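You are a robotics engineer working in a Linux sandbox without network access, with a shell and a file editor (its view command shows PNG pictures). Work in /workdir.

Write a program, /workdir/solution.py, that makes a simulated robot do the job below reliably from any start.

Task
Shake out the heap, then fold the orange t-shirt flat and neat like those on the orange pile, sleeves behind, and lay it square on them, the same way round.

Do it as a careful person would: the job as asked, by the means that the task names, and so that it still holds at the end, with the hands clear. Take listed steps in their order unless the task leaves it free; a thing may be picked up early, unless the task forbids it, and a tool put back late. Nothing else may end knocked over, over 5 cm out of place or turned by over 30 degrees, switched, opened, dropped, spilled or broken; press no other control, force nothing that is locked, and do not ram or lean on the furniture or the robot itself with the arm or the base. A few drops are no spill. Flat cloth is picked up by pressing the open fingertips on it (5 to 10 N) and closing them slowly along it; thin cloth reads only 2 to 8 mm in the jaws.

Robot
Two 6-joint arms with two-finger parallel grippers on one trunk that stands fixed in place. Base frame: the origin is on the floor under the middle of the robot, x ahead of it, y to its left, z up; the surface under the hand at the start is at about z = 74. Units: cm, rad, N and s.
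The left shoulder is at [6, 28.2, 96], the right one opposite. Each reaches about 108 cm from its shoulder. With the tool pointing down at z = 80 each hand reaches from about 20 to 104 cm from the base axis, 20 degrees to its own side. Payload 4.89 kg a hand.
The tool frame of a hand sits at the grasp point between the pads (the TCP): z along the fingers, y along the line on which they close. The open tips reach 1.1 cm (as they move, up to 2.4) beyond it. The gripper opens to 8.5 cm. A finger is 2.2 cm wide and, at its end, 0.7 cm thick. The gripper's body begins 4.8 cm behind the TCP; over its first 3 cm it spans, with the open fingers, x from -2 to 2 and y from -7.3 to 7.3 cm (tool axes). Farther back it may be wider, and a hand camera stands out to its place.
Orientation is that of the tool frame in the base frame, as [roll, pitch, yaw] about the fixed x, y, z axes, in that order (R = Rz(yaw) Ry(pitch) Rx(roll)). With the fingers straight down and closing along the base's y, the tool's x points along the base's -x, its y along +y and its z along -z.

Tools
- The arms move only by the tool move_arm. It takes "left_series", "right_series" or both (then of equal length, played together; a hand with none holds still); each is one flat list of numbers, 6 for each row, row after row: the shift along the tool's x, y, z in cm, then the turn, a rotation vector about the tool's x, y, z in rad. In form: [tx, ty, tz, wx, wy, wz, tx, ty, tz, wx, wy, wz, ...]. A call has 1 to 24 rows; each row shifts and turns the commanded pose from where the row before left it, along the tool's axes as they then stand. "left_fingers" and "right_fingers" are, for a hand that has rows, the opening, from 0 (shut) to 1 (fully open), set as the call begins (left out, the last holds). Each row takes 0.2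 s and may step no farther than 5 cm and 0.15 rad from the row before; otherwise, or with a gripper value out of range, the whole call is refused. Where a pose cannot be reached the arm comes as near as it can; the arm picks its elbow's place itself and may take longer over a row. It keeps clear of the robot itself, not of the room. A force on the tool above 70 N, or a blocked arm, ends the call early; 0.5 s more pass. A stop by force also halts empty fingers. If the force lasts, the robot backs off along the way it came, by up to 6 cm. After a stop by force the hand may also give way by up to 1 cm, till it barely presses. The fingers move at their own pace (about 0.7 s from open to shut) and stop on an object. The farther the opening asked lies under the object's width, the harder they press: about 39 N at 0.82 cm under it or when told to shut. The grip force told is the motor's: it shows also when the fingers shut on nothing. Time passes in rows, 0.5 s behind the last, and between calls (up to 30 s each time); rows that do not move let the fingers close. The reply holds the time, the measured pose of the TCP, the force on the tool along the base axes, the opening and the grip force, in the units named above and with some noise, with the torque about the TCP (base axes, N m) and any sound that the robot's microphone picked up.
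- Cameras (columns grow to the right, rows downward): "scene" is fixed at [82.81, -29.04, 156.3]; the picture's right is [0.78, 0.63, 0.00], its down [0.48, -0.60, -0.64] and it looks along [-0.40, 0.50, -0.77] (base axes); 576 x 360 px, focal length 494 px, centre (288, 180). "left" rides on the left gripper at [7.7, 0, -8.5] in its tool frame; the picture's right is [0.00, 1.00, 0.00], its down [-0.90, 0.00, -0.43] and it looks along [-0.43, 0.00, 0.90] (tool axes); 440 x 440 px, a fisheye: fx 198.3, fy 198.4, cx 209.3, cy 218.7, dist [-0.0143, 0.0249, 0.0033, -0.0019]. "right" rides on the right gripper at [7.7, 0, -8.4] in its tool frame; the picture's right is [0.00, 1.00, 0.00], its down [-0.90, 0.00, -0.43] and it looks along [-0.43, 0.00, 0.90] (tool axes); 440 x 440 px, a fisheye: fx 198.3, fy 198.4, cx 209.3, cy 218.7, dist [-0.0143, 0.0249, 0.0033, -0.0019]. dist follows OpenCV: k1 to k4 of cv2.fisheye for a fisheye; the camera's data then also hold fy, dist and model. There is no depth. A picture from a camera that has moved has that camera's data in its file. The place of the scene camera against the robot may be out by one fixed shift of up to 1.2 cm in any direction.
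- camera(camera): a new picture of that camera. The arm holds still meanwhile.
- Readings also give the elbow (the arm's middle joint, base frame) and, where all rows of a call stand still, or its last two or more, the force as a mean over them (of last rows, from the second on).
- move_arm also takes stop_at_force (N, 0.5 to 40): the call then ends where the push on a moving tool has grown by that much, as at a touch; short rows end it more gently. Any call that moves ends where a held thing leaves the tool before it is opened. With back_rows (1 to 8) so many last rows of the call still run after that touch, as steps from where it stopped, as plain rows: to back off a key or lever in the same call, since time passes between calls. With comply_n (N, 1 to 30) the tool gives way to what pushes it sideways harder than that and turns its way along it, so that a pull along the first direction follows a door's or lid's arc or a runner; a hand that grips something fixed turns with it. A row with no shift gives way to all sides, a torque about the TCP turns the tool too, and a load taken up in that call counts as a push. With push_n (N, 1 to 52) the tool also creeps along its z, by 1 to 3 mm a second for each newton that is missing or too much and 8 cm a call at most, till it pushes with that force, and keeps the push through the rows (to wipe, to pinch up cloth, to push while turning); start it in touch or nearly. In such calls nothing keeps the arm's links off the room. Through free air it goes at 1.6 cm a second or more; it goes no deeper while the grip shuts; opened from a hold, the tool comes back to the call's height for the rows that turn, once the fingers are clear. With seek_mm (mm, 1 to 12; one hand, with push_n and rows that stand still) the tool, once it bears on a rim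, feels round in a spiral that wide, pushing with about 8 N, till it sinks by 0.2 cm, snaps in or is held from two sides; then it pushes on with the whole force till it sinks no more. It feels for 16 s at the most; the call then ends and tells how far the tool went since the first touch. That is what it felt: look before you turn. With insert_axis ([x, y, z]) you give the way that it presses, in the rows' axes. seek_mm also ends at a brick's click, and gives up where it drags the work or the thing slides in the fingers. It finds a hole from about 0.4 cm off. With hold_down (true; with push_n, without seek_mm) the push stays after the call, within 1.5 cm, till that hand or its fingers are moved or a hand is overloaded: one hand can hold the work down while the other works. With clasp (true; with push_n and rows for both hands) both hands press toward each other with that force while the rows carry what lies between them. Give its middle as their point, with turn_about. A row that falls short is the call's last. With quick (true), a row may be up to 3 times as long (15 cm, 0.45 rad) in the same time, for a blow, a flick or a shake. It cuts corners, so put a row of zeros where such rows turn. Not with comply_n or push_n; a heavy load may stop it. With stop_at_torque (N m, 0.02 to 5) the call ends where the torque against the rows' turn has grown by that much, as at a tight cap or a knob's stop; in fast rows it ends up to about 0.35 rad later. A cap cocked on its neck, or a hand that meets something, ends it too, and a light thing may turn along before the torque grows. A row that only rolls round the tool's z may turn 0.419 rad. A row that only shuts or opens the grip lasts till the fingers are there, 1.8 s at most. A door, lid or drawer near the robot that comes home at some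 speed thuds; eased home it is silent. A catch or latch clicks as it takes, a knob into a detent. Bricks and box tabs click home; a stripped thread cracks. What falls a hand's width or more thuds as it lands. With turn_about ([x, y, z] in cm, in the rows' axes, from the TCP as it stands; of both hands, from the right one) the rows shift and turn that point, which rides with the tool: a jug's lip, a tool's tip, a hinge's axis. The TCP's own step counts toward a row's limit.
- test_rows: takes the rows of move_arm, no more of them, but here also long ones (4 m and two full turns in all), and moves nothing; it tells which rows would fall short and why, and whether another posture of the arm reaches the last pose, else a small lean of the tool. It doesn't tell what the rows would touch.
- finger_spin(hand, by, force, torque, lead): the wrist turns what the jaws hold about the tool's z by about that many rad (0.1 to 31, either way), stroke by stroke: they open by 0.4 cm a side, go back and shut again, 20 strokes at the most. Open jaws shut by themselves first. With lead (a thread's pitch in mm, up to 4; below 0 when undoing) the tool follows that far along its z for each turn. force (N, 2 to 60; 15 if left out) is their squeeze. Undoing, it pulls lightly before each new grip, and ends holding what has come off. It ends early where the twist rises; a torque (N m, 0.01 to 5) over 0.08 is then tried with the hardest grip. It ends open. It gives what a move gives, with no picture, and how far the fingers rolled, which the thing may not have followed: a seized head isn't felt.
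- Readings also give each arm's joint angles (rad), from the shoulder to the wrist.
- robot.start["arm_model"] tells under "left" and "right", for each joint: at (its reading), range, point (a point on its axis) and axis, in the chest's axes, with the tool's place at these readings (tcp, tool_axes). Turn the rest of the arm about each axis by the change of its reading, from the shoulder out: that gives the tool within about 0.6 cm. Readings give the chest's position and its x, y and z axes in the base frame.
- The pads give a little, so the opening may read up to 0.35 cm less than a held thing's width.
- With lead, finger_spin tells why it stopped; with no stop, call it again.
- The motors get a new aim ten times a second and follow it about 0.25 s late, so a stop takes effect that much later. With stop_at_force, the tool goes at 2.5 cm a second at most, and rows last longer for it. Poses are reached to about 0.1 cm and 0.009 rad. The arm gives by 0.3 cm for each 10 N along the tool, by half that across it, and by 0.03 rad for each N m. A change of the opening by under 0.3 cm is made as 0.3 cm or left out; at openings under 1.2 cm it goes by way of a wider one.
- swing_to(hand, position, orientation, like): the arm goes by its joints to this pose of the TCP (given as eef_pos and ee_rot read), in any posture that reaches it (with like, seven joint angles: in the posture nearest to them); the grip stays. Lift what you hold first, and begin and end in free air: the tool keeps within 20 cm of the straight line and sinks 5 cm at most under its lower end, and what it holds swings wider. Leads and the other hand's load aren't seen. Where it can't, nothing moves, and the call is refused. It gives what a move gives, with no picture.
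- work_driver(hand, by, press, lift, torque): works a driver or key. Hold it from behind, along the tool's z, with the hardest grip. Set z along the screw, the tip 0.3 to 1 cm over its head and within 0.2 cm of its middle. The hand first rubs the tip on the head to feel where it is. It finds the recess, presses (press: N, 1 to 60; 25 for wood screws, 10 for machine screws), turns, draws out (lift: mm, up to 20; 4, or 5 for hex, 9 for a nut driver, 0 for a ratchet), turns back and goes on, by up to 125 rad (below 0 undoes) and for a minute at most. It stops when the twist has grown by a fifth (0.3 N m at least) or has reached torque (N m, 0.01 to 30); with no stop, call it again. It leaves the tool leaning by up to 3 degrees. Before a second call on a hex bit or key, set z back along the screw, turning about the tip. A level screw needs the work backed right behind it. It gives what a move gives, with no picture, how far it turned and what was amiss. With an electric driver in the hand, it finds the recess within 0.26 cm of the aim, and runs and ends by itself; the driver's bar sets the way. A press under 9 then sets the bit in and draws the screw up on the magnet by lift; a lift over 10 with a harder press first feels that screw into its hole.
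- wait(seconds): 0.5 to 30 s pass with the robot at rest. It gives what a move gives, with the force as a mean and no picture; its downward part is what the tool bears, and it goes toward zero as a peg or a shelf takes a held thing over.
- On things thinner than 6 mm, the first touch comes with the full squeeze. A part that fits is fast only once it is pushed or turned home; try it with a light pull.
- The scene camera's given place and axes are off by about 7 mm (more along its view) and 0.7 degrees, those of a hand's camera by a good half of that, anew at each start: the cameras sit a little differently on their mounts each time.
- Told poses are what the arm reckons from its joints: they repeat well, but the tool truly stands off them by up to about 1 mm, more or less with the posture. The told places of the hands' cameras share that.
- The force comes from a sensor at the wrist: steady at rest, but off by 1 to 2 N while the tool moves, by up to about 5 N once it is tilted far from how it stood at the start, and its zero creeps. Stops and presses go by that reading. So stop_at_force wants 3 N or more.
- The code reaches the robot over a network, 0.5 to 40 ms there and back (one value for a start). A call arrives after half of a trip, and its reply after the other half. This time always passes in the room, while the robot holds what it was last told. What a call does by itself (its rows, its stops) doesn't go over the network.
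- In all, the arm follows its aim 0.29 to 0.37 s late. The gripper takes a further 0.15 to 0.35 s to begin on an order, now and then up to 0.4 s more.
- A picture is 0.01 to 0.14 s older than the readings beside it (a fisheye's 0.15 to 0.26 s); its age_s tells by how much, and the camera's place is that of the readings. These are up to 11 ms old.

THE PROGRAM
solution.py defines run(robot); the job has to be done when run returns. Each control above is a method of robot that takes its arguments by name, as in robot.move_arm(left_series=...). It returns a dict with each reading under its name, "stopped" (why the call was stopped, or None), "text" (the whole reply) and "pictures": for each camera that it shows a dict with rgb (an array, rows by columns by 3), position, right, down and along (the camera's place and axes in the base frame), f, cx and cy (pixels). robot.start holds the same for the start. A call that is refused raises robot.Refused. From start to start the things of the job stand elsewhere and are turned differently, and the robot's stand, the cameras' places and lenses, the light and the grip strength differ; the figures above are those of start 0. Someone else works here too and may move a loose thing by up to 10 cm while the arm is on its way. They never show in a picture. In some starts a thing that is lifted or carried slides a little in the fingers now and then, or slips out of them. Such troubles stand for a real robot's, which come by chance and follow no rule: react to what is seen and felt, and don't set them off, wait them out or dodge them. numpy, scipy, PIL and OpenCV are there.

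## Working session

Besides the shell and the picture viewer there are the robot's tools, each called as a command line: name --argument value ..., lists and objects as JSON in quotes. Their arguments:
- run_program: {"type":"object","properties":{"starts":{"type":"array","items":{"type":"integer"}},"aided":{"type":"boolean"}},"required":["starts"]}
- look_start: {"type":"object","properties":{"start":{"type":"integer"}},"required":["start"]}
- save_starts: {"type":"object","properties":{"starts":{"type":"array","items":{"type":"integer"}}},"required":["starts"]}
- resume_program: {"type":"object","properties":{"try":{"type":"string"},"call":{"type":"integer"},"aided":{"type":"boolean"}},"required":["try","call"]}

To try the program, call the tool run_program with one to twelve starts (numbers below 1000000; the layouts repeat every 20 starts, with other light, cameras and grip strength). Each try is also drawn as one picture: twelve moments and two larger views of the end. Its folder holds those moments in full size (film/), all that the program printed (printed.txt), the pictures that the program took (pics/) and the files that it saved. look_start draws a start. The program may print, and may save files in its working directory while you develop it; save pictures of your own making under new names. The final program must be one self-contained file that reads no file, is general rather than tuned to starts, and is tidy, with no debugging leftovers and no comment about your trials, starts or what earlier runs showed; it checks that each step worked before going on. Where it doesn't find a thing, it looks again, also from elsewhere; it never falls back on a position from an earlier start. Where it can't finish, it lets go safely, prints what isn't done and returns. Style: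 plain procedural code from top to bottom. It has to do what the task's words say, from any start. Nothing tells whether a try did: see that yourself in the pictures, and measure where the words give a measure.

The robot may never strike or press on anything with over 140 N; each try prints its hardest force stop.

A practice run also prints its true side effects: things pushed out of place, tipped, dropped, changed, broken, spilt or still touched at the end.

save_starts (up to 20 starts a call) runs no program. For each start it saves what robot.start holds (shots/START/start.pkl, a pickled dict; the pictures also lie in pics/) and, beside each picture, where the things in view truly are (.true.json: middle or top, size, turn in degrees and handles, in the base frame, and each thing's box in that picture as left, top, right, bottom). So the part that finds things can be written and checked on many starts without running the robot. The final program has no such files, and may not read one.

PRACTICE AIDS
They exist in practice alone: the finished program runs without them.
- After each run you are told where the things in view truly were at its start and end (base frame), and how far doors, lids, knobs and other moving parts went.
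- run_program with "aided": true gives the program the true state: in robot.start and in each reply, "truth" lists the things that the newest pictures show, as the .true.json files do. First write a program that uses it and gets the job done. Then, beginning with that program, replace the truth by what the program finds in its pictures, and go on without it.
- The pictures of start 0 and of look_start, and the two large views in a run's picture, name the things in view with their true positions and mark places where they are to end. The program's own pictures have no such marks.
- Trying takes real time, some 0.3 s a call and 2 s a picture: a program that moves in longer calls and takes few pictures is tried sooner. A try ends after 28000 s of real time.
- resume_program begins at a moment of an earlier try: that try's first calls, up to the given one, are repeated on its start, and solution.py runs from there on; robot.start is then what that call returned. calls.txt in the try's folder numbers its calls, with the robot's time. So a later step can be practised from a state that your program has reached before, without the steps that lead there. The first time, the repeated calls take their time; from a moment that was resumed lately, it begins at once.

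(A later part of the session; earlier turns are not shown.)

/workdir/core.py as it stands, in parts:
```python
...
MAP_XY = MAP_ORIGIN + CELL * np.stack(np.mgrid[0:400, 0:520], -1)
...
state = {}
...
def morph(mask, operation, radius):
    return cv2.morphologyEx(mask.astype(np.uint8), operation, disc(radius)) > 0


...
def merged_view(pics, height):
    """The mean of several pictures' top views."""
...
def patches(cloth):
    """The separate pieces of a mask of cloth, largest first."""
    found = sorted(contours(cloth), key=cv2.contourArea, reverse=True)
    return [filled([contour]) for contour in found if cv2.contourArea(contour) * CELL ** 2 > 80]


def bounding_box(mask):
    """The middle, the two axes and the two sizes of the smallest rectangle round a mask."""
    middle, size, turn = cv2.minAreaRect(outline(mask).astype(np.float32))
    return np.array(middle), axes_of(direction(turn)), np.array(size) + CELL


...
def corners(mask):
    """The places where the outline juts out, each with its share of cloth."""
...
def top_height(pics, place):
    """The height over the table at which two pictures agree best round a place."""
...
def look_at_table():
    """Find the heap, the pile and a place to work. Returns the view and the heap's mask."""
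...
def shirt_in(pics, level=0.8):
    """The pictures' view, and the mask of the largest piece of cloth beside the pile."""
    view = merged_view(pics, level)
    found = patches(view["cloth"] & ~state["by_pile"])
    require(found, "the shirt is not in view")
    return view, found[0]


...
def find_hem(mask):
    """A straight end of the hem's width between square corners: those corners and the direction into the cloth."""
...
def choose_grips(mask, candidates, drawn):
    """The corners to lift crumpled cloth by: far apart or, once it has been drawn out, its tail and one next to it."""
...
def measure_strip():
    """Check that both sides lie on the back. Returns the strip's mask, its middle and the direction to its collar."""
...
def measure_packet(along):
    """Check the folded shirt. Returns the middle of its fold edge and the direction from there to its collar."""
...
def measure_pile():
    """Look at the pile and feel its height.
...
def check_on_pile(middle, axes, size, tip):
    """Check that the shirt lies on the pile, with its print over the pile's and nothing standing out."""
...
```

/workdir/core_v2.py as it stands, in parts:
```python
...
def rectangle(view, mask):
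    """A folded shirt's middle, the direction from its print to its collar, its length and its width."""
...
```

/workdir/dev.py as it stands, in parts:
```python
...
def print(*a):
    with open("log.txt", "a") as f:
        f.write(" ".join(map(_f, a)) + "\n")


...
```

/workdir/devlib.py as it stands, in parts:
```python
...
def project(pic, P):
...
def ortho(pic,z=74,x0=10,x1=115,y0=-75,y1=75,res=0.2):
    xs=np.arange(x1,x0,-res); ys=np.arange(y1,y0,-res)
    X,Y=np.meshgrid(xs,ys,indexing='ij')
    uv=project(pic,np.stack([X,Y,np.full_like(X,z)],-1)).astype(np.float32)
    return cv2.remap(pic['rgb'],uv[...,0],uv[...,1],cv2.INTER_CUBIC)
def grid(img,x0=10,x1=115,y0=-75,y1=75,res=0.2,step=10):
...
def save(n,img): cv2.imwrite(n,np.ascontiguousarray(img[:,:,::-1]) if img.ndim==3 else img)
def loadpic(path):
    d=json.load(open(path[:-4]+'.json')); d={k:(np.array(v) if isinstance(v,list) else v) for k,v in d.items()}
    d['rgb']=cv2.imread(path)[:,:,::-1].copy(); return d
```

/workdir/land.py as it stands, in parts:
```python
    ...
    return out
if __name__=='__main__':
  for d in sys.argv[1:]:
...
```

run_program --starts '[102,103,104,105,106,108,110,111,100,101,109,118]' --aided false

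```text
start 102: the program ran to its end; ended at 2190 s after 1213 calls; force stops 0; side effects: none; picture: runs/044_start102/film.png
truly, at the start (base frame, cm): orange t-shirt middle [54.8, 1.5, 77.6], its own corners (two of the hem, then the upper outer ends) [[48.8, 1.3, 74.4], [54.5, 1.8, 74.3], [58.2, -7.8, 74.3], [50.5, 8.6, 74.3]], the middle of its top edge [63.2, 0.1, 74.4], 19% lying open; clamp board middle [58.5, -33.5, 76.9], turned -90.0 degrees; yellow napkin middle [57.4, 45.8, 76.1], its own corners [[53.3, 51.2, 74.0], [49.5, 39.9, 75.0], [55.0, 38.0, 74.1], [69.3, 56.1, 74.1]], 26% lying open; blue clamp bar middle [74.7, -33.5, 74.7], turned -90.0 degrees; black knob nut middle [63.0, -52.7, 74.8], turned 90.0 degrees
truly, at the end (base frame, cm): orange t-shirt middle [85.3, 41.9, 79.6], its own corners (two of the hem, then the upper outer ends) [[92.0, 45.2, 78.6], [93.3, 39.8, 78.6], [85.1, 46.9, 79.2], [89.7, 37.5, 80.4]], the middle of its top edge [96.3, 41.8, 78.4], 26% lying open; folded orange t-shirt middle [85.8, 42.0, 77.1], turned -87.0 degrees; folded orange t-shirt middle [87.0, 42.6, 75.0], turned -89.0 degrees; yellow napkin middle [57.4, 45.9, 76.0], its own corners [[53.3, 51.2, 74.1], [49.5, 39.8, 74.9], [55.0, 38.0, 74.1], [69.3, 56.1, 74.1]], 26% lying open; clamp board middle [58.5, -33.5, 76.9], turned -90.0 degrees; round blue block middle [55.0, -53.5, 74.8], turned 90.0 degrees; black knob nut middle [63.0, -52.7, 74.8], turned 90.0 degrees
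Setback: the shirt does not lie square on the pile.
Setback: the shirt does not lie square on the pile.
Setback: the shirt does not lie square on the pile.
Setback: the shirt does not lie square on the pile.
Setback: the shirt does not lie square on the pile.
Setback: the shirt does not lie square on the pile.
The shirt lies folded on the pile.

start 103: the program ran to its end; ended at 2427 s after 1327 calls; force stops 1, the hardest at 70 N; side effects: none; picture: runs/044_start103/film.png
truly, at the start (base frame, cm): orange t-shirt middle [59.1, 5.5, 77.6], its own corners (two of the hem, then the upper outer ends) [[65.2, 5.8, 74.4], [59.5, 5.2, 74.3], [55.7, 14.8, 74.3], [63.5, -1.5, 74.3]], the middle of its top edge [50.8, 6.9, 74.2], 19% lying open; yellow napkin middle [62.4, 50.8, 76.1], its own corners [[58.3, 56.2, 74.0], [54.5, 44.9, 75.0], [60.0, 43.0, 74.1], [74.3, 61.1, 74.1]], 26% lying open; folded orange t-shirt middle [90.5, 49.3, 77.1], turned -81.0 degrees; folded orange t-shirt middle [91.6, 50.4, 75.0], turned -83.0 degrees; clamp board middle [63.5, -28.5, 76.9], turned -90.0 degrees
truly, at the end (base frame, cm): orange t-shirt middle [45.5, 16.5, 75.0], its own corners (two of the hem, then the upper outer ends) [[64.1, -2.5, 74.4], [66.2, 27.4, 74.8], [36.8, 32.5, 74.3], [34.7, -4.9, 74.5]], the middle of its top edge [34.0, 19.9, 74.2], 73% lying open
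Setback: the folded shirt is not the pile's size.
Setback: a move ended early (stopped in row 1 (right hand): the held thing left the tool; the commanded pose is now the measured one).
Setback: the folded shirt is not the pile's size.
Setback: the folded shirt is not the pile's size.
Setback: a move ended early (stopped in row 1 (right hand): the held thing left the tool; the commanded pose is now the measured one).
Setback: a move ended early (stopped in row 1 (left hand): the force on the tool passed its limit at 70 N (the readings are from after the stop); the commanded pose is now the measured one).
Setback: the folded shirt is not the pile's size.
Setback: the shirt does not lie square on the pile.
Setback: the shirt would not lie flat in time.
Not done: the shirt is not shaken out, folded or laid on the pile.

start 104: the program ran to its end; ended at 1379 s after 762 calls; force stops 0; side effects: none; picture: runs/044_start104/film.png
truly, at the start (base frame, cm): orange t-shirt middle [59.1, -4.5, 77.6], its own corners (two of the hem, then the upper outer ends) [[65.3, -4.2, 74.4], [59.5, -4.8, 74.3], [55.8, 4.8, 74.3], [63.5, -11.5, 74.3]], the middle of its top edge [50.8, -3.1, 74.2], 19% lying open; yellow napkin middle [62.4, 40.8, 76.1], its own corners [[58.3, 46.2, 74.0], [54.5, 34.9, 75.0], [60.0, 33.0, 74.1], [74.3, 51.1, 74.1]], 26% lying open; clamp board middle [63.5, -38.5, 76.9], turned -90.0 degrees; blue clamp bar middle [79.7, -38.5, 74.7], turned -90.0 degrees; black knob nut middle [68.0, -57.7, 74.8], turned 90.0 degrees; round blue block middle [60.0, -58.5, 74.8], turned 90.0 degrees; black knob nut middle [74.5, -57.7, 74.8], turned 90.0 degrees; folded orange t-shirt middle [88.5, 39.2, 77.1], turned -93.0 degrees
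truly, at the end (base frame, cm): orange t-shirt middle [88.0, 40.4, 79.6], its own corners (two of the hem, then the upper outer ends) [[96.1, 44.3, 78.4], [96.7, 37.7, 79.3], [88.9, 44.0, 79.4], [91.4, 35.6, 80.5]], the middle of its top edge [99.9, 39.8, 78.4], 26% lying open; folded orange t-shirt middle [88.5, 39.2, 77.1], turned -93.0 degrees; folded orange t-shirt middle [89.5, 39.2, 75.0], turned -96.0 degrees; yellow napkin middle [62.3, 40.9, 76.0], its own corners [[58.3, 46.2, 74.1], [54.5, 34.8, 75.0], [60.0, 33.0, 74.1], [74.3, 51.1, 74.1]], 26% lying open; clamp board middle [63.5, -38.5, 76.9], turned -90.0 degrees; cream bead middle [67.0, 77.0, 74.9], turned 90.0 degrees
Setback: the shirt does not lie square on the pile.
Setback: the shirt does not lie square on the pile.
Setback: the shirt does not lie square on the pile.
The shirt lies folded on the pile.

start 105: the program ran to its end; ended at 248 s after 144 calls; force stops 0; side effects: none; picture: runs/044_start105/film.png
truly, at the start (base frame, cm): orange t-shirt middle [54.1, -9.5, 77.6], its own corners (two of the hem, then the upper outer ends) [[60.3, -9.2, 74.4], [54.5, -9.8, 74.3], [50.8, -0.2, 74.3], [58.5, -16.5, 74.3]], the middle of its top edge [45.8, -8.1, 74.2], 19% lying open; clamp board middle [58.5, -43.5, 76.9], turned -90.0 degrees; blue clamp bar middle [74.7, -43.5, 74.7], turned -90.0 degrees; black knob nut middle [63.0, -62.7, 74.8], turned 90.0 degrees; round blue block middle [55.0, -63.5, 74.8], turned 90.0 degrees; black knob nut middle [69.5, -62.7, 74.8], turned 90.0 degrees; yellow napkin middle [57.4, 35.8, 76.1], its own corners [[53.3, 41.2, 74.0], [49.5, 29.9, 75.0], [55.0, 28.0, 74.1], [69.3, 46.1, 74.1]], 26% lying open; shallow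 wooden tray middle [91.1, -44.8, 76.2], turned -86.0 degrees
truly, at the end (base frame, cm): orange t-shirt middle [83.0, 36.2, 79.7], its own corners (two of the hem, then the upper outer ends) [[90.1, 38.9, 78.3], [90.9, 34.6, 78.7], [82.4, 38.8, 79.0], [88.8, 33.7, 81.1]], the middle of its top edge [94.9, 38.2, 78.6], 27% lying open; folded orange t-shirt middle [84.0, 36.2, 77.1], turned -81.0 degrees; folded orange t-shirt middle [85.1, 37.3, 75.0], turned -83.0 degrees; yellow napkin middle [57.4, 35.8, 76.1], its own corners [[53.3, 41.2, 74.0], [49.5, 29.9, 75.0], [55.0, 28.0, 74.1], [69.3, 46.1, 74.1]], 26% lying open; clamp board middle [58.5, -43.5, 76.9], turned -90.0 degrees; cream bead middle [62.0, 72.0, 74.9], turned 90.0 degrees; round blue block middle [55.0, -63.5, 74.8], turned 90.0 degrees
The shirt lies folded on the pile.

start 106: the program ran to its end; ended at 195 s after 114 calls; force stops 0; side effects: none; picture: runs/044_start106/film.png
truly, at the start (base frame, cm): orange t-shirt middle [54.8, -3.5, 77.6], its own corners (two of the hem, then the upper outer ends) [[48.8, -3.7, 74.4], [54.5, -3.2, 74.3], [58.2, -12.8, 74.3], [50.5, 3.6, 74.3]], the middle of its top edge [63.2, -4.9, 74.4], 19% lying open; yellow napkin middle [57.4, 40.8, 76.1], its own corners [[53.3, 46.2, 74.0], [49.5, 34.9, 75.0], [55.0, 33.0, 74.1], [69.3, 51.1, 74.1]], 26% lying open; folded orange t-shirt middle [85.2, 38.3, 77.1], turned -90.0 degrees; folded orange t-shirt middle [86.2, 38.6, 75.0], turned -93.0 degrees; clamp board middle [58.5, -38.5, 76.9], turned -90.0 degrees
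truly, at the end (base frame, cm): orange t-shirt middle [84.2, 39.0, 79.7], its own corners (two of the hem, then the upper outer ends) [[91.6, 42.1, 78.3], [92.4, 38.0, 79.0], [84.5, 42.5, 79.2], [88.3, 35.3, 80.7]], the middle of its top edge [96.1, 38.7, 78.3], 27% lying open; folded orange t-shirt middle [85.2, 38.3, 77.1], turned -90.0 degrees; folded orange t-shirt middle [86.2, 38.6, 75.0], turned -93.0 degrees; yellow napkin middle [57.4, 40.8, 76.1], its own corners [[53.3, 46.2, 74.0], [49.5, 34.9, 75.0], [55.0, 33.0, 74.1], [69.3, 51.1, 74.1]], 26% lying open; clamp board middle [58.5, -38.5, 76.9], turned -90.0 degrees; round blue block middle [55.0, -58.5, 74.8], turned 90.0 degrees
The shirt lies folded on the pile.

start 108: the program ran to its end; ended at 195 s after 113 calls; force stops 0; side effects: none; picture: runs/044_start108/film.png
truly, at the start (base frame, cm): orange t-shirt middle [54.8, 6.5, 77.6], its own corners (two of the hem, then the upper outer ends) [[48.8, 6.3, 74.4], [54.5, 6.8, 74.3], [58.2, -2.8, 74.3], [50.5, 13.6, 74.3]], the middle of its top edge [63.2, 5.1, 74.4], 19% lying open; clamp board middle [58.5, -28.5, 76.9], turned -90.0 degrees; blue clamp bar middle [74.7, -28.5, 74.7], turned -90.0 degrees; yellow napkin middle [57.4, 50.8, 76.1], its own corners [[53.3, 56.2, 74.0], [49.5, 44.9, 75.0], [55.0, 43.0, 74.1], [69.3, 61.1, 74.1]], 26% lying open; folded orange t-shirt middle [84.0, 48.8, 77.1], turned -83.0 degrees; folded orange t-shirt middle [85.2, 49.7, 75.0], turned -86.0 degrees; round blue block middle [55.0, -48.5, 74.8], turned 90.0 degrees; black knob nut middle [63.0, -47.7, 74.8], turned 90.0 degrees; black knob nut middle [69.5, -47.7, 74.8], turned 90.0 degrees
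truly, at the end (base frame, cm): orange t-shirt middle [83.1, 48.5, 79.8], its own corners (two of the hem, then the upper outer ends) [[91.7, 52.9, 78.3], [89.3, 45.4, 78.3], [83.6, 51.4, 79.1], [87.6, 44.9, 81.0]], the middle of its top edge [95.1, 49.7, 79.0], 26% lying open; folded orange t-shirt middle [84.0, 48.8, 77.1], turned -83.0 degrees; folded orange t-shirt middle [85.2, 49.7, 75.0], turned -86.0 degrees; yellow napkin middle [57.4, 50.8, 76.1], its own corners [[53.3, 56.2, 74.0], [49.5, 44.8, 75.0], [55.0, 43.0, 74.1], [69.3, 61.1, 74.1]], 26% lying open; clamp board middle [58.5, -28.5, 76.9], turned -90.0 degrees; round blue block middle [55.0, -48.5, 74.8], turned 90.0 degrees
The shirt lies folded on the pile.

start 110: the program ran to its end; ended at 214 s after 130 calls; force stops 0; side effects: none; picture: runs/044_start110/film.png
truly, at the start (base frame, cm): orange t-shirt middle [54.1, 0.5, 77.6], its own corners (two of the hem, then the upper outer ends) [[60.2, 0.7, 74.4], [54.5, 0.2, 74.3], [50.8, 9.8, 74.3], [58.5, -6.6, 74.3]], the middle of its top edge [45.8, 1.9, 74.2], 19% lying open; clamp board middle [58.5, -33.5, 76.9], turned -90.0 degrees; yellow napkin middle [57.4, 45.8, 76.1], its own corners [[53.3, 51.2, 74.0], [49.5, 39.9, 75.0], [55.0, 38.0, 74.1], [69.3, 56.1, 74.1]], 26% lying open; blue clamp bar middle [74.7, -33.5, 74.7], turned -90.0 degrees
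truly, at the end (base frame, cm): orange t-shirt middle [83.2, 47.3, 79.7], its own corners (two of the hem, then the upper outer ends) [[93.1, 49.6, 79.1], [89.6, 43.9, 78.6], [83.3, 50.8, 79.3], [86.1, 43.2, 80.8]], the middle of its top edge [94.5, 43.5, 78.9], 27% lying open; folded orange t-shirt middle [84.8, 47.0, 77.1], turned -98.0 degrees; folded orange t-shirt middle [85.8, 46.7, 75.0], turned -100.0 degrees; yellow napkin middle [57.4, 45.9, 76.0], its own corners [[53.3, 51.2, 74.0], [49.5, 39.8, 75.0], [55.0, 38.0, 74.1], [69.3, 56.1, 74.1]], 26% lying open; clamp board middle [58.5, -33.5, 76.9], turned -90.0 degrees; round blue block middle [55.0, -53.5, 74.8], turned 90.0 degrees; cream bead middle [62.0, 82.0, 74.9], turned 90.0 degrees
The shirt lies folded on the pile.

start 111: the program ran to its end; ended at 230 s after 132 calls; force stops 0; side effects: none; picture: runs/044_start111/film.png
truly, at the start (base frame, cm): orange t-shirt middle [59.1, -4.5, 77.6], its own corners (two of the hem, then the upper outer ends) [[65.2, -4.3, 74.4], [59.5, -4.8, 74.3], [55.8, 4.8, 74.3], [63.5, -11.6, 74.3]], the middle of its top edge [50.8, -3.1, 74.2], 19% lying open; yellow napkin middle [62.4, 40.8, 76.1], its own corners [[58.3, 46.2, 74.0], [54.5, 34.9, 75.0], [60.0, 33.0, 74.1], [74.3, 51.1, 74.1]], 26% lying open; clamp board middle [63.5, -38.5, 76.9], turned -90.0 degrees
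truly, at the end (base frame, cm): orange t-shirt middle [87.3, 40.1, 79.7], its own corners (two of the hem, then the upper outer ends) [[97.6, 45.6, 78.8], [93.4, 38.8, 78.3], [87.9, 44.4, 79.2], [90.8, 35.6, 80.8]], the middle of its top edge [99.1, 38.5, 79.0], 26% lying open; folded orange t-shirt middle [88.5, 40.4, 77.1], turned -89.0 degrees; folded orange t-shirt middle [89.5, 40.8, 75.0], turned -92.0 degrees; yellow napkin middle [62.4, 40.8, 76.1], its own corners [[58.3, 46.2, 74.0], [54.5, 34.9, 75.0], [60.0, 33.0, 74.1], [74.3, 51.1, 74.1]], 26% lying open; clamp board middle [63.5, -38.5, 76.9], turned -90.0 degrees; cream bead middle [67.0, 77.0, 74.9], turned 90.0 degrees
The shirt lies folded on the pile.

start 100: the program ran to its end; ended at 206 s after 116 calls; force stops 0; side effects: none; picture: runs/044_start100/film.png
truly, at the start (base frame, cm): orange t-shirt middle [54.8, 1.5, 77.6], its own corners (two of the hem, then the upper outer ends) [[48.8, 1.3, 74.4], [54.5, 1.9, 74.3], [58.2, -7.8, 74.3], [50.5, 8.6, 74.3]], the middle of its top edge [63.2, 0.1, 74.4], 19% lying open; clamp board middle [58.5, -33.5, 76.9], turned -90.0 degrees; blue clamp bar middle [74.7, -33.5, 74.7], turned -90.0 degrees; black knob nut middle [63.0, -52.7, 74.8], turned 90.0 degrees; black knob nut middle [69.5, -52.7, 74.8], turned 90.0 degrees; yellow napkin middle [57.4, 45.8, 76.1], its own corners [[53.3, 51.2, 74.0], [49.5, 39.9, 75.0], [55.0, 38.0, 74.1], [69.3, 56.1, 74.1]], 26% lying open; round blue block middle [55.0, -53.5, 74.8], turned 90.0 degrees; shallow wooden tray middle [89.2, -34.4, 76.2], turned -94.0 degrees; folded orange t-shirt middle [85.9, 42.7, 77.1], turned -90.0 degrees
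truly, at the end (base frame, cm): orange t-shirt middle [85.0, 43.5, 79.7], its own corners (two of the hem, then the upper outer ends) [[92.3, 44.7, 78.4], [91.3, 40.7, 78.4], [86.1, 45.4, 79.3], [89.5, 39.8, 80.5]], the middle of its top edge [97.0, 42.5, 79.7], 26% lying open; folded orange t-shirt middle [85.9, 42.7, 77.1], turned -90.0 degrees; folded orange t-shirt middle [86.9, 42.9, 75.0], turned -93.0 degrees; yellow napkin middle [57.4, 45.8, 76.1], its own corners [[53.3, 51.2, 74.0], [49.5, 39.9, 75.0], [55.0, 38.0, 74.1], [69.3, 56.1, 74.1]], 26% lying open; clamp board middle [58.5, -33.5, 76.9], turned -90.0 degrees; round blue block middle [55.0, -53.5, 74.8], turned 90.0 degrees; black knob nut middle [63.0, -52.7, 74.8], turned 90.0 degrees
The shirt lies folded on the pile.

start 101: the program ran to its end; ended at 406 s after 223 calls; force stops 0; side effects: none; picture: runs/044_start101/film.png
truly, at the start (base frame, cm): orange t-shirt middle [59.8, -8.5, 77.6], its own corners (two of the hem, then the upper outer ends) [[53.8, -8.7, 74.4], [59.5, -8.1, 74.3], [63.3, -17.8, 74.3], [55.5, -1.4, 74.3]], the middle of its top edge [68.2, -9.9, 74.4], 19% lying open; clamp board middle [63.5, -43.5, 76.9], turned -90.0 degrees; yellow napkin middle [62.4, 35.8, 76.1], its own corners [[58.3, 41.2, 74.0], [54.5, 29.9, 75.0], [60.0, 28.0, 74.1], [74.3, 46.1, 74.1]], 26% lying open; round blue block middle [60.0, -63.5, 74.8], turned 90.0 degrees; blue clamp bar middle [79.7, -43.5, 74.7], turned -90.0 degrees; black knob nut middle [68.0, -62.7, 74.8], turned 90.0 degrees; black knob nut middle [74.5, -62.7, 74.8], turned 90.0 degrees
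truly, at the end (base frame, cm): orange t-shirt middle [88.3, 33.1, 79.8], its own corners (two of the hem, then the upper outer ends) [[95.0, 36.3, 78.9], [95.2, 31.9, 78.3], [87.4, 36.6, 79.5], [94.2, 30.4, 80.9]], the middle of its top edge [100.1, 33.9, 78.3], 27% lying open; folded orange t-shirt middle [89.7, 33.8, 77.1], turned -78.0 degrees; folded orange t-shirt middle [90.8, 35.0, 75.0], turned -81.0 degrees; yellow napkin middle [62.3, 35.9, 76.0], its own corners [[58.3, 41.2, 74.0], [54.5, 30.0, 74.9], [59.9, 28.2, 74.1], [74.3, 46.1, 74.1]], 26% lying open; clamp board middle [63.5, -43.5, 76.9], turned -90.0 degrees; round blue block middle [60.0, -63.5, 74.8], turned 90.0 degrees
Setback: a move ended early (stopped in row 1 (left hand): the held thing left the tool; the commanded pose is now the measured one).
The shirt lies folded on the pile.

start 109: the program ran to its end; ended at 593 s after 331 calls; force stops 0; side effects: none; picture: runs/044_start109/film.png
truly, at the start (base frame, cm): orange t-shirt middle [64.8, 1.5, 77.6], its own corners (two of the hem, then the upper outer ends) [[58.8, 1.3, 74.4], [64.5, 1.9, 74.3], [68.2, -7.8, 74.3], [60.5, 8.6, 74.3]], the middle of its top edge [73.2, 0.1, 74.4], 19% lying open; yellow napkin middle [67.4, 45.8, 76.1], its own corners [[63.3, 51.2, 74.0], [59.5, 39.9, 75.0], [65.0, 38.0, 74.1], [79.3, 56.1, 74.1]], 26% lying open; clamp board middle [68.5, -33.5, 76.9], turned -90.0 degrees; blue clamp bar middle [84.7, -33.5, 74.7], turned -90.0 degrees; round blue block middle [65.0, -53.5, 74.8], turned 90.0 degrees; folded orange t-shirt middle [93.3, 44.0, 77.1], turned -80.0 degrees; black knob nut middle [73.0, -52.7, 74.8], turned 90.0 degrees; folded orange t-shirt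 middle [94.4, 45.2, 75.0], turned -83.0 degrees
truly, at the end (base frame, cm): orange t-shirt middle [91.2, 44.4, 79.6], its own corners (two of the hem, then the upper outer ends) [[97.5, 52.6, 79.0], [100.1, 42.1, 78.4], [91.0, 48.4, 79.9], [96.8, 41.2, 80.5]], the middle of its top edge [102.6, 46.8, 78.3], 28% lying open; folded orange t-shirt middle [93.3, 44.0, 77.1], turned -80.0 degrees; yellow napkin middle [67.4, 45.8, 76.1], its own corners [[63.3, 51.2, 74.0], [59.5, 39.9, 75.0], [65.0, 38.0, 74.1], [79.3, 56.1, 74.1]], 26% lying open; folded orange t-shirt middle [94.4, 45.2, 75.0], turned -83.0 degrees; clamp board middle [68.5, -33.5, 76.9], turned -90.0 degrees; cream bead middle [72.0, 82.0, 74.9], turned 90.0 degrees; cream bead middle [67.0, 82.0, 74.9], turned 90.0 degrees
Setback: the shirt does not lie square on the pile.
The shirt lies folded on the pile.

start 118: the program ran to its end; ended at 212 s after 130 calls; force stops 0; side effects: none; picture: runs/044_start118/film.png
truly, at the start (base frame, cm): orange t-shirt middle [54.1, 5.5, 77.6], its own corners (two of the hem, then the upper outer ends) [[60.2, 5.7, 74.4], [54.5, 5.2, 74.3], [50.8, 14.8, 74.3], [58.5, -1.6, 74.3]], the middle of its top edge [45.8, 6.9, 74.2], 19% lying open; clamp board middle [58.5, -28.5, 76.9], turned -90.0 degrees; yellow napkin middle [57.4, 50.8, 76.1], its own corners [[53.3, 56.2, 74.0], [49.5, 44.9, 75.0], [55.0, 43.0, 74.1], [69.3, 61.1, 74.1]], 26% lying open; blue clamp bar middle [74.7, -28.5, 74.7], turned -90.0 degrees; folded orange t-shirt middle [82.7, 49.6, 77.1], turned -86.0 degrees; folded orange t-shirt middle [83.9, 50.3, 75.0], turned -89.0 degrees; round blue block middle [55.0, -48.5, 74.8], turned 90.0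 degrees; black knob nut middle [63.0, -47.7, 74.8], turned 90.0 degrees
truly, at the end (base frame, cm): orange t-shirt middle [82.0, 49.8, 79.7], its own corners (two of the hem, then the upper outer ends) [[90.4, 54.6, 78.5], [90.5, 46.6, 79.4], [81.9, 52.8, 78.6], [85.8, 46.5, 81.3]], the middle of its top edge [92.7, 49.7, 78.3], 26% lying open; folded orange t-shirt middle [82.7, 49.6, 77.1], turned -86.0 degrees; folded orange t-shirt middle [83.9, 50.3, 75.0], turned -89.0 degrees; yellow napkin middle [57.4, 50.8, 76.1], its own corners [[53.3, 56.2, 74.0], [49.5, 44.9, 75.0], [55.0, 43.0, 74.1], [69.3, 61.1, 74.1]], 26% lying open; clamp board middle [58.5, -28.5, 76.9], turned -90.0 degrees; round blue block middle [55.0, -48.5, 74.8], turned 90.0 degrees; black knob nut middle [63.0, -47.7, 74.8], turned 90.0 degrees
The shirt lies folded on the pile.
```

```bash
cd /workdir && cat devlib.py | head -40; sed -n 1,40p res2.py; python3 - <<'E'
import glob,json,numpy as np
for f in sorted(glob.glob('/workdir/runs/044_start106/pics/*.json')):
    j=json.load(open(f)); print(f.split('/')[-1],np.round(j['position'],1),np.round(j['along'],2))
E
```

```text
import numpy as np, cv2, pickle, json
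def project(pic, P):
    P=np.asarray(P,float)-np.asarray(pic['position'])
    x=P@np.asarray(pic['right']); y=P@np.asarray(pic['down']); z=P@np.asarray(pic['along'])
    if 'dist' in pic:
        r=np.hypot(x,y)+1e-9; t=np.arctan2(r,z); k=pic['dist']; t2=t*t
        d=t*(1+t2*(k[0]+t2*(k[1]+t2*(k[2]+t2*k[3]))))
        d=np.where(t<1.4,d,10)
        return np.stack([pic['cx']+pic['f']*d*x/r, pic['cy']+pic['fy']*d*y/r],-1)
    z=np.maximum(z,1e-3)
    return np.stack([pic['cx']+pic['f']*x/z, pic['cy']+pic['f']*y/z],-1)
def ortho(pic,z=74,x0=10,x1=115,y0=-75,y1=75,res=0.2):
    xs=np.arange(x1,x0,-res); ys=np.arange(y1,y0,-res)
    X,Y=np.meshgrid(xs,ys,indexing='ij')
    uv=project(pic,np.stack([X,Y,np.full_like(X,z)],-1)).astype(np.float32)
    return cv2.remap(pic['rgb'],uv[...,0],uv[...,1],cv2.INTER_CUBIC)
def grid(img,x0=10,x1=115,y0=-75,y1=75,res=0.2,step=10):
    img=img.copy()
    for x in range(int(np.ceil(x0/step))*step,int(x1)+1,step):
        r=int((x1-x)/res); cv2.line(img,(0,r),(12,r),(255,255,0),1); cv2.putText(img,str(x),(14,r+4),0,0.4,(255,255,0),1)
        for y in range(int(np.ceil(y0/step))*step,int(y1)+1,step):
            c=int((y1-y)/res); cv2.circle(img,(c,r),1,(0,255,255),-1)
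    for y in range(int(np.ceil(y0/step))*step,int(y1)+1,step):
        c=int((y1-y)/res); cv2.putText(img,str(y),(c-10,12),0,0.4,(255,255,0),1)
    return img
def save(n,img): cv2.imwrite(n,np.ascontiguousarray(img[:,:,::-1]) if img.ndim==3 else img)
def loadpic(path):
    d=json.load(open(path[:-4]+'.json')); d={k:(np.array(v) if isinstance(v,list) else v) for k,v in d.items()}
    d['rgb']=cv2.imread(path)[:,:,::-1].copy(); return d
"""per fold attempt: flat, first side, strip, packet"""
import sys,glob,cv2,numpy as np,core as C
from devlib import *
rows=[]
for d in sys.argv[1:]:
    fs=sorted(glob.glob(d+'/pics/*_left.png')); P=[loadpic(f) for f in fs]
    hs=[round(p['position'][2]-74-8.5) for p in P]; down=[abs(p['along'][0]-0.43)<0.02 for p in P]
    for i,h in enumerate(hs):
        if h==38 and down[i]:
            ims=[]
            for j,hh in zip(range(i-1,i+3),(42,38,36,32)):
                if j>=len(P) or abs(hs[j]-hh)>0.6 or not down[j] or (ims and ims[-1].max()==0): ims.append(np.zeros((200,{42:200,38:200,36:200,32:120}[hh],3),np.uint8)); continue
                n=int(fs[j].split('/')[-1][:3]); pics=[P[j],loadpic(glob.glob(d+'/pics/%03d_right.png'%(n+1))[0])]
                c=(P[j]['position']+pics[1]['position'])[:2]/2+{42:(0,0),38:(1,0),36:(0,0),32:(0,0)}[hh]
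                w=120 if hh==32 else 200; g=0.26
                X,Y=np.meshgrid(c[0]-g*(np.arange(200)-100),c[1]-g*(np.arange(w)-w/2),indexing='ij'); im=0;k=1e-6
                for p in pics:
                    px,seen=C.project(p,np.dstack([X,Y,np.full(X.shape,75.5)])); wgt=seen*np.exp(-abs(Y-p['position'][1])/3); im=im+cv2.remap(p['rgb'],px,None,cv2.INTER_CUBIC)*wgt[...,None]; k=k+wgt
                ims.append((255*np.clip(im/k[...,None]/255,0,1)**0.75).astype(np.uint8))
            im=np.hstack(ims); cv2.putText(im,d.split('start')[-1],(4,14),0,0.5,(0,255,255),1); rows.append(im)
if len(rows)%2: rows.append(rows[0]*0)
save('viz/r.png',np.vstack([np.hstack(rows[i:i+2]) for i in range(0,len(rows),2)]))
000_left.json [ 60.5  24.1 113.1] [ 0.43  0.   -0.9 ]
000_right.json [ 43.5 -22.7 118.4] [ 0.43  0.   -0.9 ]
000_scene.json [ 94.5  42.8 137. ] [-0.57 -0.62 -0.54]
003_left.json [ 56.8  21.  126.4] [ 0.43  0.   -0.9 ]
004_right.json [ 56.7 -15.  126.4] [ 0.43  0.   -0.9 ]
006_left.json [ 54.8  21.1 124. ] [ 0.66  0.   -0.75]
032_left.json [ 57.   16.  124.2] [ 0.43  0.   -0.9 ]
033_right.json [ 56.7  -9.8 124.2] [ 0.43 -0.   -0.9 ]
049_left.json [ 57.   16.1 124.2] [ 0.42  0.   -0.91]
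050_right.json [ 56.9 -10.  124.2] [ 0.42  0.   -0.91]
068_left.json [ 54.7  16.  120.3] [ 0.43  0.   -0.9 ]
069_right.json [ 54.9 -10.  120.2] [ 0.42  0.   -0.91]
081_left.json [ 49.8  16.2 118.2] [ 0.43 -0.   -0.9 ]
082_right.json [ 49.6 -10.1 118.1] [ 0.43  0.   -0.9 ]
095_left.json [ 49.9   6.1 114.2] [ 0.43  0.   -0.9 ]
096_right.json [ 49.8 -20.1 114.2] [ 0.43  0.01 -0.9 ]
099_left.json [ 70.1  31.9 110.4] [ 0.69  0.01 -0.73]
102_left.json [ 70.1  46.  110.4] [ 0.69  0.01 -0.73]
137_left.json [ 67.7  31.6 110.4] [ 0.69 -0.   -0.72]
140_left.json [ 67.7  45.6 110.4] [ 0.69 -0.   -0.72]
```

```bash
cd /workdir && cat > t25.py <<'E'
"""replay packet and pile checks from the pictures alone"""
import sys,glob,cv2,pickle,numpy as np,core as C
from devlib import loadpic,save
def replay(d):
    fs=sorted(glob.glob(d+'/pics/*_left.png')); P=[loadpic(f) for f in fs]; N=[int(f.split('/')[-1].split('_')[0]) for f in fs]
    o=np.argsort(N); P=[P[i] for i in o]; N=[N[i] for i in o]
    right=lambda n: loadpic(glob.glob(d+'/pics/%03d_right.png'%(n+1))[0])
    v=C.merged_view([P[1],right(N[1]),P[2]],2.0); heap,pile=sorted(C.patches(v['cloth'])[:2],key=C.squareness)
    C.state.update(pile=C.MAP_XY[pile].mean(0),by_pile=C.morph(pile,cv2.MORPH_DILATE,2.0),work=np.array([56,0.]))
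    ispile=[p['along'][0]>0.6 and p['position'][2]<115 for p in P]
    out=[]
    for i,p in enumerate(P):
        if abs(p['position'][2]-114.3)<0.5 and abs(p['along'][0]-0.43)<0.02 and i>3:
            r=dict(d=d,n=N[i]); pics=[p,right(N[i])]; r['pkpics']=pics
            C.look_at_shirt=lambda m,h,level=0.8,q=[P[i-1],right(N[i-1])]: C.shirt_in(q,level)
            mask,mid,along=C.measure_strip(); r['strip']=C.bounding_box(mask)[2].max(),C.bounding_box(mask)[2].min()
            C.look_at_shirt=lambda m,h,level=0.8: C.shirt_in(pics,level)
            def req(c,t):
                L=sys._getframe(1).f_locals
                if 'length' in L: r.update(pk=L['length'],w=2*L['fit'][3],ext=L['extent']-L['fit'][3],mis=L['misfit'])
                if 'off' in L: r.update(off=L['off'],h1=L['height'])
                if 'local' in L and 'off' in L: r.update(lo=L['local'].min(0)+L['size']/2,hi=L['local'].max(0)-L['size']/2)
            old=C.require; C.require=req
            C.measure_packet(along)
            if i+4<len(P) and all(ispile[i+1:i+5]):
                r['before'],r['after']=P[i+1:i+3],P[i+3:i+5]
                C.look_at_pile=lambda: r['before']; C.press_on=lambda *a: 4.0; C.lift=lambda *a: None; C.state['reply']={'stopped':1}
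                r['h0']=C.top_height(r['before'],C.state['pile'])
                m=C.measure_pile(); r['pile']=m
                C.look_at_pile=lambda: r['after']; C.check_on_pile(*m)
            C.require=old; out.append(r)
    return out
if __name__=='__main__':
    from multiprocessing import Pool
    R=Pool(4).map(replay,sys.argv[1:],1); pickle.dump(R,open('replay.pkl','wb'))
    for rs in R:
        for r in rs:
            s='%s n%-4d strip %.1f %.1f pk %.1f w %.1f ext %.1f'%(r['d'].split('start')[-1],r['n'],*r['strip'],r['pk'],r['w'],r['ext'])
            if 'off' in r: s+=' | pile %s h %.1f -> %.1f off %s lo %s hi %s'%(np.round(r['pile'][0],1),r['h0'],r['h1'],np.round(r['off'],1),np.round(r['lo'],1),np.round(r['hi'],1))
            print(s)
E
time python3 t25.py runs/044_start*
```

```text
100 n97   strip 43.1 19.8 pk 21.3 w 18.8 ext 0.3 | pile [85.6 43.2] h 3.4 -> 7.0 off [1.8 1.5] lo [0.1 0.1] hi [1.6 1.6]
101 n221  strip 44.1 19.2 pk 21.7 w 18.3 ext 0.4 | pile [89.3 33.3] h 3.4 -> 7.2 off [ 2.5 -0.5] lo [-0.4 -1.4] hi [2.5 0.4]
102 n94   strip 43.5 19.3 pk 21.7 w 18.5 ext 0.1 | pile [86.1 41.8] h 2.6 -> 6.4 off [2.9 0.8] lo [-0.  -0.8] hi [2.6 1. ]
102 n288  strip 43.3 19.6 pk 21.9 w 18.5 ext 0.1 | pile [86.  41.8] h 2.6 -> 6.0 off [ 3.7 -0.5] lo [-0.1 -1. ] hi [1.6 0.7]
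102 n483  strip 43.8 18.8 pk 21.6 w 18.3 ext 0.1 | pile [86.  41.9] h 2.6 -> 6.4 off [ 3.  -0.3] lo [ 0.1 -0.9] hi [2.  0.1]
102 n680  strip 43.5 19.4 pk 21.5 w 18.6 ext 0.1 | pile [86.  41.9] h 2.6 -> 6.0 off [2.9 0.6] lo [-0.1 -0.9] hi [1.9 0.4]
102 n881  strip 43.5 19.5 pk 21.5 w 18.9 ext 0.1 | pile [86.  41.9] h 2.6 -> 6.6 off [3.6 0.6] lo [ 0.1 -0.9] hi [1.9 0.3]
102 n1084 strip 43.6 19.4 pk 21.3 w 18.5 ext 0.3 | pile [86.  41.8] h 2.6 -> 6.0 off [2.7 0.2] lo [-0.1 -0.9] hi [2.9 0.9]
102 n1245 strip 43.5 18.8 pk 21.5 w 18.1 ext 0.2 | pile [86.  41.9] h 2.6 -> 6.0 off [2.5 0.1] lo [ 0.1 -0.6] hi [2.1 0.2]
103 n113  strip 43.8 19.2 pk 22.3 w 18.4 ext 0.2
103 n337  strip 43.2 19.2 pk 22.9 w 18.4 ext 0.3
103 n461  strip 43.2 19.5 pk 22.9 w 18.7 ext 0.2
103 n897  strip 43.5 20.0 pk 23.1 w 19.3 ext 0.1
103 n1037 strip 43.2 18.8 pk 22.1 w 18.1 ext 0.2 | pile [89.6 50. ] h 3.4 -> 7.4 off [5.  1.7] lo [0.  0.4] hi [4.9 1.7]
104 n116  strip 42.8 19.5 pk 21.8 w 18.2 ext 0.2 | pile [88.2 39.7] h 2.6 -> 6.4 off [3.3 0.6] lo [-0.1  0.2] hi [2.9 0.9]
104 n400  strip 43.0 19.2 pk 21.6 w 18.5 ext 0.1 | pile [88.1 39.7] h 2.8 -> 5.8 off [3.  0.8] lo [-0.2 -0.5] hi [1.8 1.5]
104 n590  strip 42.8 19.5 pk 21.7 w 18.9 ext 0.2 | pile [88.2 39.7] h 2.6 -> 6.4 off [2.9 1.7] lo [-0.1  0.1] hi [2.  1.8]
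104 n783  strip 43.0 19.2 pk 21.7 w 18.3 ext 0.2 | pile [88.1 39.7] h 2.8 -> 6.0 off [2.5 0.4] lo [-0.1  0.1] hi [1.7 1.7]
105 n129  strip 43.5 20.3 pk 21.9 w 19.1 ext 0.2 | pile [83.8 35.9] h 3.6 -> 7.4 off [2.4 0.3] lo [-0.1 -1.1] hi [2.4 0.9]
106 n95   strip 44.5 19.2 pk 22.0 w 18.8 ext 0.4 | pile [84.7 38.6] h 3.4 -> 7.2 off [2.2 0.1] lo [-0.1 -1.1] hi [2.1 1.6]
108 n93   strip 43.0 18.8 pk 21.4 w 17.9 ext 0.5 | pile [83.8 48.5] h 2.8 -> 6.8 off [2.4 0.8] lo [-0. -1.] hi [1.7 0.5]
109 n94   strip 43.7 19.5 pk 22.0 w 18.5 ext 0.2 | pile [92.5 44.3] h 4.0 -> 7.8 off [3.1 0.8] lo [ 0.1 -0.9] hi [3.8 1.3]
109 n336  strip 43.5 19.6 pk 22.1 w 18.6 ext 0.3 | pile [92.3 44.2] h 4.2 -> 7.6 off [ 2.1 -0. ] lo [-0.4 -1.9] hi [3.6 1.8]
110 n113  strip 43.8 19.8 pk 21.1 w 19.4 ext 0.1 | pile [84.5 47. ] h 3.6 -> 7.2 off [ 1.1 -0.1] lo [-0.5 -0.9] hi [1.7 1.4]
111 n116  strip 43.1 19.3 pk 21.5 w 18.4 ext 0.1 | pile [87.9 40.2] h 3.8 -> 7.6 off [ 1.3 -0.5] lo [ 0.1 -1.1] hi [2.4 0.4]
118 n113  strip 43.8 19.8 pk 21.0 w 19.2 ext 0.3 | pile [82.5 49.3] h 3.0 -> 6.8 off [ 1.9 -0.1] lo [ 0.1 -1.7] hi [1.9 1. ]
real	0m17.228s
user	0m30.281s
sys	0m2.195s
```

```bash
cd /workdir && python3 - <<'E'
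import glob,json,numpy as np
fs=sorted(glob.glob('/workdir/runs/044_start103/pics/*_left.json'),key=lambda f:int(f.split('/')[-1].split('_')[0]))
print(' '.join('%s:%.0f/%.0f'%(f.split('/')[-1].split('_')[0],json.load(open(f))['position'][2],json.load(open(f))['along'][0]*10) for f in fs))
E
grep -v "move_arm$\|camera$" runs/044_start103/calls.txt | head; head -3 runs/044_start103/calls.txt
```

```text
000:109/4 003:126/4 006:124/7 031:124/4 051:124/4 069:124/4 086:120/4 100:118/4 113:114/4 124:126/4 127:124/7 140:124/4 158:124/4 176:124/4 194:124/4 209:124/4 233:126/4 236:124/7 252:124/4 269:124/4 284:124/4 299:124/4 314:120/4 325:118/4 337:114/4 348:126/4 351:124/7 363:124/4 377:124/4 393:124/4 409:124/4 424:124/4 438:120/4 449:118/4 461:114/4 471:126/4 474:124/7 486:124/4 501:124/4 517:124/4 538:124/4 552:124/4 574:126/4 577:124/7 592:124/4 607:124/4 622:124/4 637:124/4 652:124/4 664:124/4 681:124/4 696:124/4 711:124/4 726:124/4 744:124/4 756:124/4 774:126/4 778:124/7 792:124/4 810:124/4 829:124/4 845:124/4 860:124/4 875:120/4 886:118/4 897:114/4 908:126/4 911:124/7 922:124/4 937:124/4 954:124/4 969:124/4 984:124/4 1000:124/4 1015:120/4 1026:118/4 1037:114/4 1041:110/7 1044:110/7 1073:111/7 1076:111/7 1085:111/7 1088:111/7 1099:126/4 1102:124/7 1118:124/4 1138:124/4 1152:124/4 1167:124/4 1183:124/4 1199:124/4 1211:124/4 1227:124/4 1242:124/4 1258:124/4 1274:124/4 1291:124/4 1305:124/4 1321:124/4 1333:124/4 1348:124/4 1363:124/4 1377:124/4 1392:124/4
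1 1.6 s move_arm
2 2.5 s move_arm
3 2.5 s camera
```

```bash
cd /workdir && sed -n 735,762p runs/044_start103/calls.txt | tr '\n' ';'; cat > t26.py <<'E'
import sys,glob,cv2,numpy as np,core as C
from devlib import *
ims=[]
for d,n in (('runs/044_start103',756),('runs/043_start80',227)):
    L=lambda n,h: loadpic(d+'/pics/%03d_%s.png'%(n,h))
    C.surveys=lambda: iter([[L(3,'left'),L(4,'right'),L(6,'left')]])
    C.state.update(grips=np.zeros((2,2))); C.look_at_table()
    pics=[L(n,'left'),L(n+1,'right')]; v,mask=C.shirt_in(pics); hem=C.find_hem(mask); print('hem',hem)
    im=ortho(pics[0],74.5,30,95,-25,45,0.1)
    for dr,col in (((1,0),(0,255,0)),((-1,0),(0,0,255)),(None,(255,255,0))):
        g=C.choose_grips(mask,C.corners(mask),None if dr is None else np.array(dr,float)); print(dr,g)
        for p in g or []: cv2.circle(im,(int((45-p[1])/0.1),int((95-p[0])/0.1)),6+3*len(ims)*0+(0 if dr is None else 4+2*dr[0]),col,1)
    ims.append(grid(im,30,95,-25,45,0.1))
save('viz/z.png',np.hstack(ims))
E
python3 t26.py
```

```text
735 1343.3 s move_arm;736 1346.4 s move_arm;737 1347.3 s move_arm;738 1348.3 s move_arm;739 1349.2 s move_arm;740 1350.1 s move_arm;741 1351.2 s move_arm;742 1352.1 s move_arm;743 1354.7 s move_arm;744 1359.6 s move_arm;745 1361.3 s move_arm;746 1362.3 s move_arm;747 1364.4 s move_arm;748 1365.4 s move_arm;749 1365.4 s camera;750 1365.5 s camera;751 1368.0 s move_arm;752 1369.5 s move_arm;753 1375.2 s move_arm;754 1378.3 s move_arm;755 1379.3 s move_arm;756 1380.2 s move_arm;757 1381.1 s move_arm;758 1382.0 s move_arm;759 1383.0 s move_arm;760 1383.9 s move_arm;761 1386.5 s move_arm;762 1391.4 s move_arm;hem None
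(1, 0) (array([32.75393701, 13.80511811]), array([74.83686441,  4.40042373]))
(-1, 0) (array([39.91964286, 20.00178571]), array([74.83686441,  4.40042373]))
None (array([32.75393701, 13.80511811]), array([74.83686441,  4.40042373]))
hem None
(1, 0) (array([56.19669118, 20.07904412]), array([65.61643836, -3.23116438]))
(-1, 0) (array([74.45669291, 27.08464567]), array([ 77.69921875, -13.04882812]))
None (array([62.23722628, 27.33941606]), array([ 77.69921875, -13.04882812]))
```

View /workdir/viz/z.png

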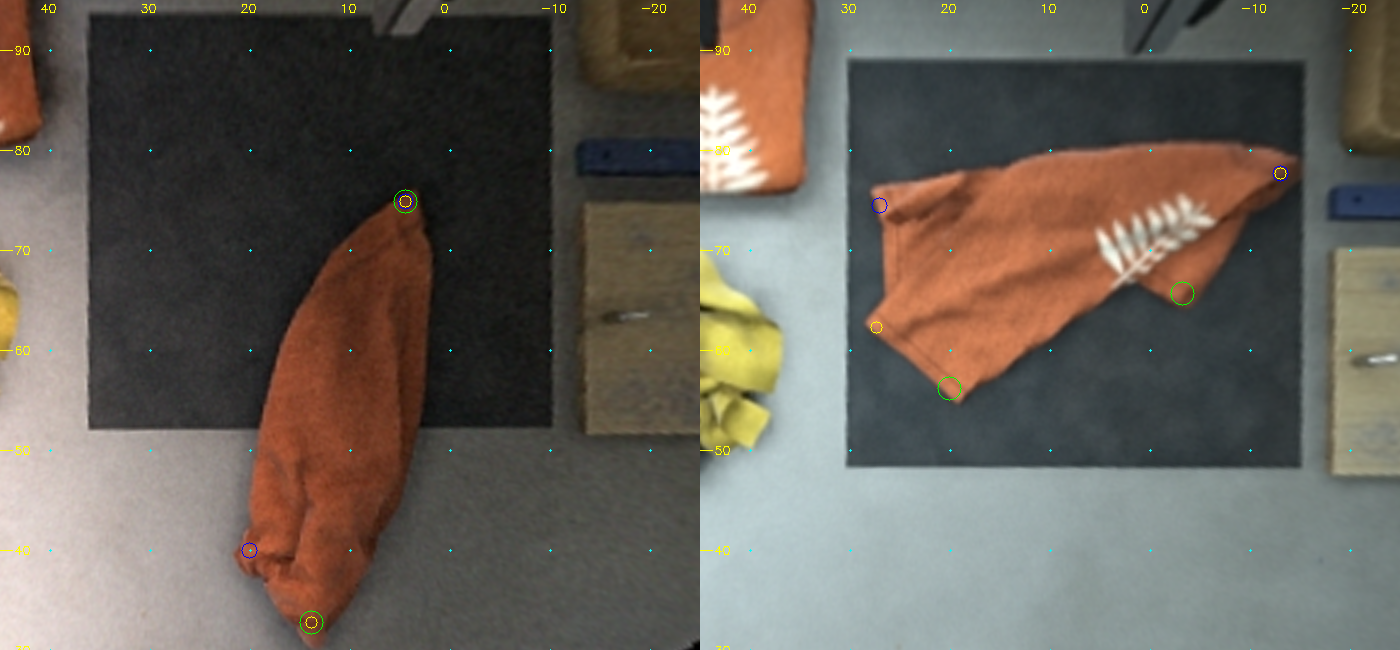

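```bash
cd /workdir && python3 - <<'E'
import glob
d='runs/044_start103'
calls=[l.split() for l in open(d+'/calls.txt')]
cams=[int(c[0]) for c in calls if c[3]=='camera']
pics=sorted(int(f.split('/')[-1].split('_')[0]) for f in glob.glob(d+'/pics/*.png') if '000_' not in f[-14:-8] or '1000' in f)
print(len(cams),len(pics))
m=dict(zip(pics,cams))
for n in (552,756):
    c=m[n]; print(n,c,[ '%s:%.1f'%(calls[i][0],float(calls[i][1])-float(calls[i-1][1])) for i in range(c+1,c+20)])
E
```

```text
191 191
552 499 ['501:2.1', '502:1.5', '503:5.7', '504:4.2', '505:0.9', '506:1.1', '507:1.5', '508:1.1', '509:1.1', '510:3.8', '511:2.3', '512:3.9', '513:1.5', '514:1.4', '515:0.9', '516:1.1', '517:1.1', '518:2.1', '519:1.0']
756 696 ['698:2.1', '699:2.5', '700:2.3', '701:1.5', '702:1.1', '703:1.2', '704:4.5', '705:2.9', '706:4.0', '707:1.5', '708:1.3', '709:0.9', '710:1.2', '711:1.1', '712:2.7', '713:1.8', '714:0.1', '715:0.0', '716:1.0']
```

```bash
cd /workdir && cat > t27.py <<'E'
import pickle,cv2,numpy as np,core as C
from devlib import save
R=pickle.load(open('replay.pkl','rb'))
def warp(pics,c,A,z,hu=14,hv=12,res=0.135):
    u=np.arange(hu,-hu,-res); v=np.arange(hv,-hv,-res); U,V=np.meshgrid(u,v,indexing='ij'); xy=c+U[...,None]*A[0]+V[...,None]*A[1]
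    im=0;k=1e-9
    for p in pics:
        px,seen=C.project(p,np.dstack([xy,np.broadcast_to(z(U),U.shape)])); w=np.exp(-abs((xy-p['position'][:2])@A[1])/1.5); im=im+cv2.remap(p['rgb'],px,None,cv2.INTER_CUBIC)*w[...,None]; k=k+w
    return (255*np.clip(im/k[...,None]/255,0,1)**0.75).astype(np.uint8)
ims=[]
for rs in R:
    for r in rs:
        if 'off' not in r: continue
        m,A,size,tip=r['pile']; h=74+r['h0']
        im=warp(r['after'],m,A,lambda U: h+np.interp(U,[2,11],[3.2,1.4]))
        s=1/0.135; cv2.rectangle(im,(int((12-size[1]/2)*s),int((14-size[0]/2)*s)),(int((12+size[1]/2)*s),int((14+size[0]/2)*s)),(0,255,255),1)
        cv2.putText(im,'%s pk %.1f off %.1f %.1f'%(r['d'].split('start')[-1],r['pk'],*r['off']),(2,10),0,0.38,(0,0,255) if r is not rs[-1] else (0,255,0),1); ims.append(im)
n=8
while len(ims)%n: ims.append(ims[0]*0)
save('viz/z.png',np.vstack([np.hstack(ims[i:i+n]) for i in range(0,len(ims),n)]))
E
python3 t27.py
```

```text
(no output)
```

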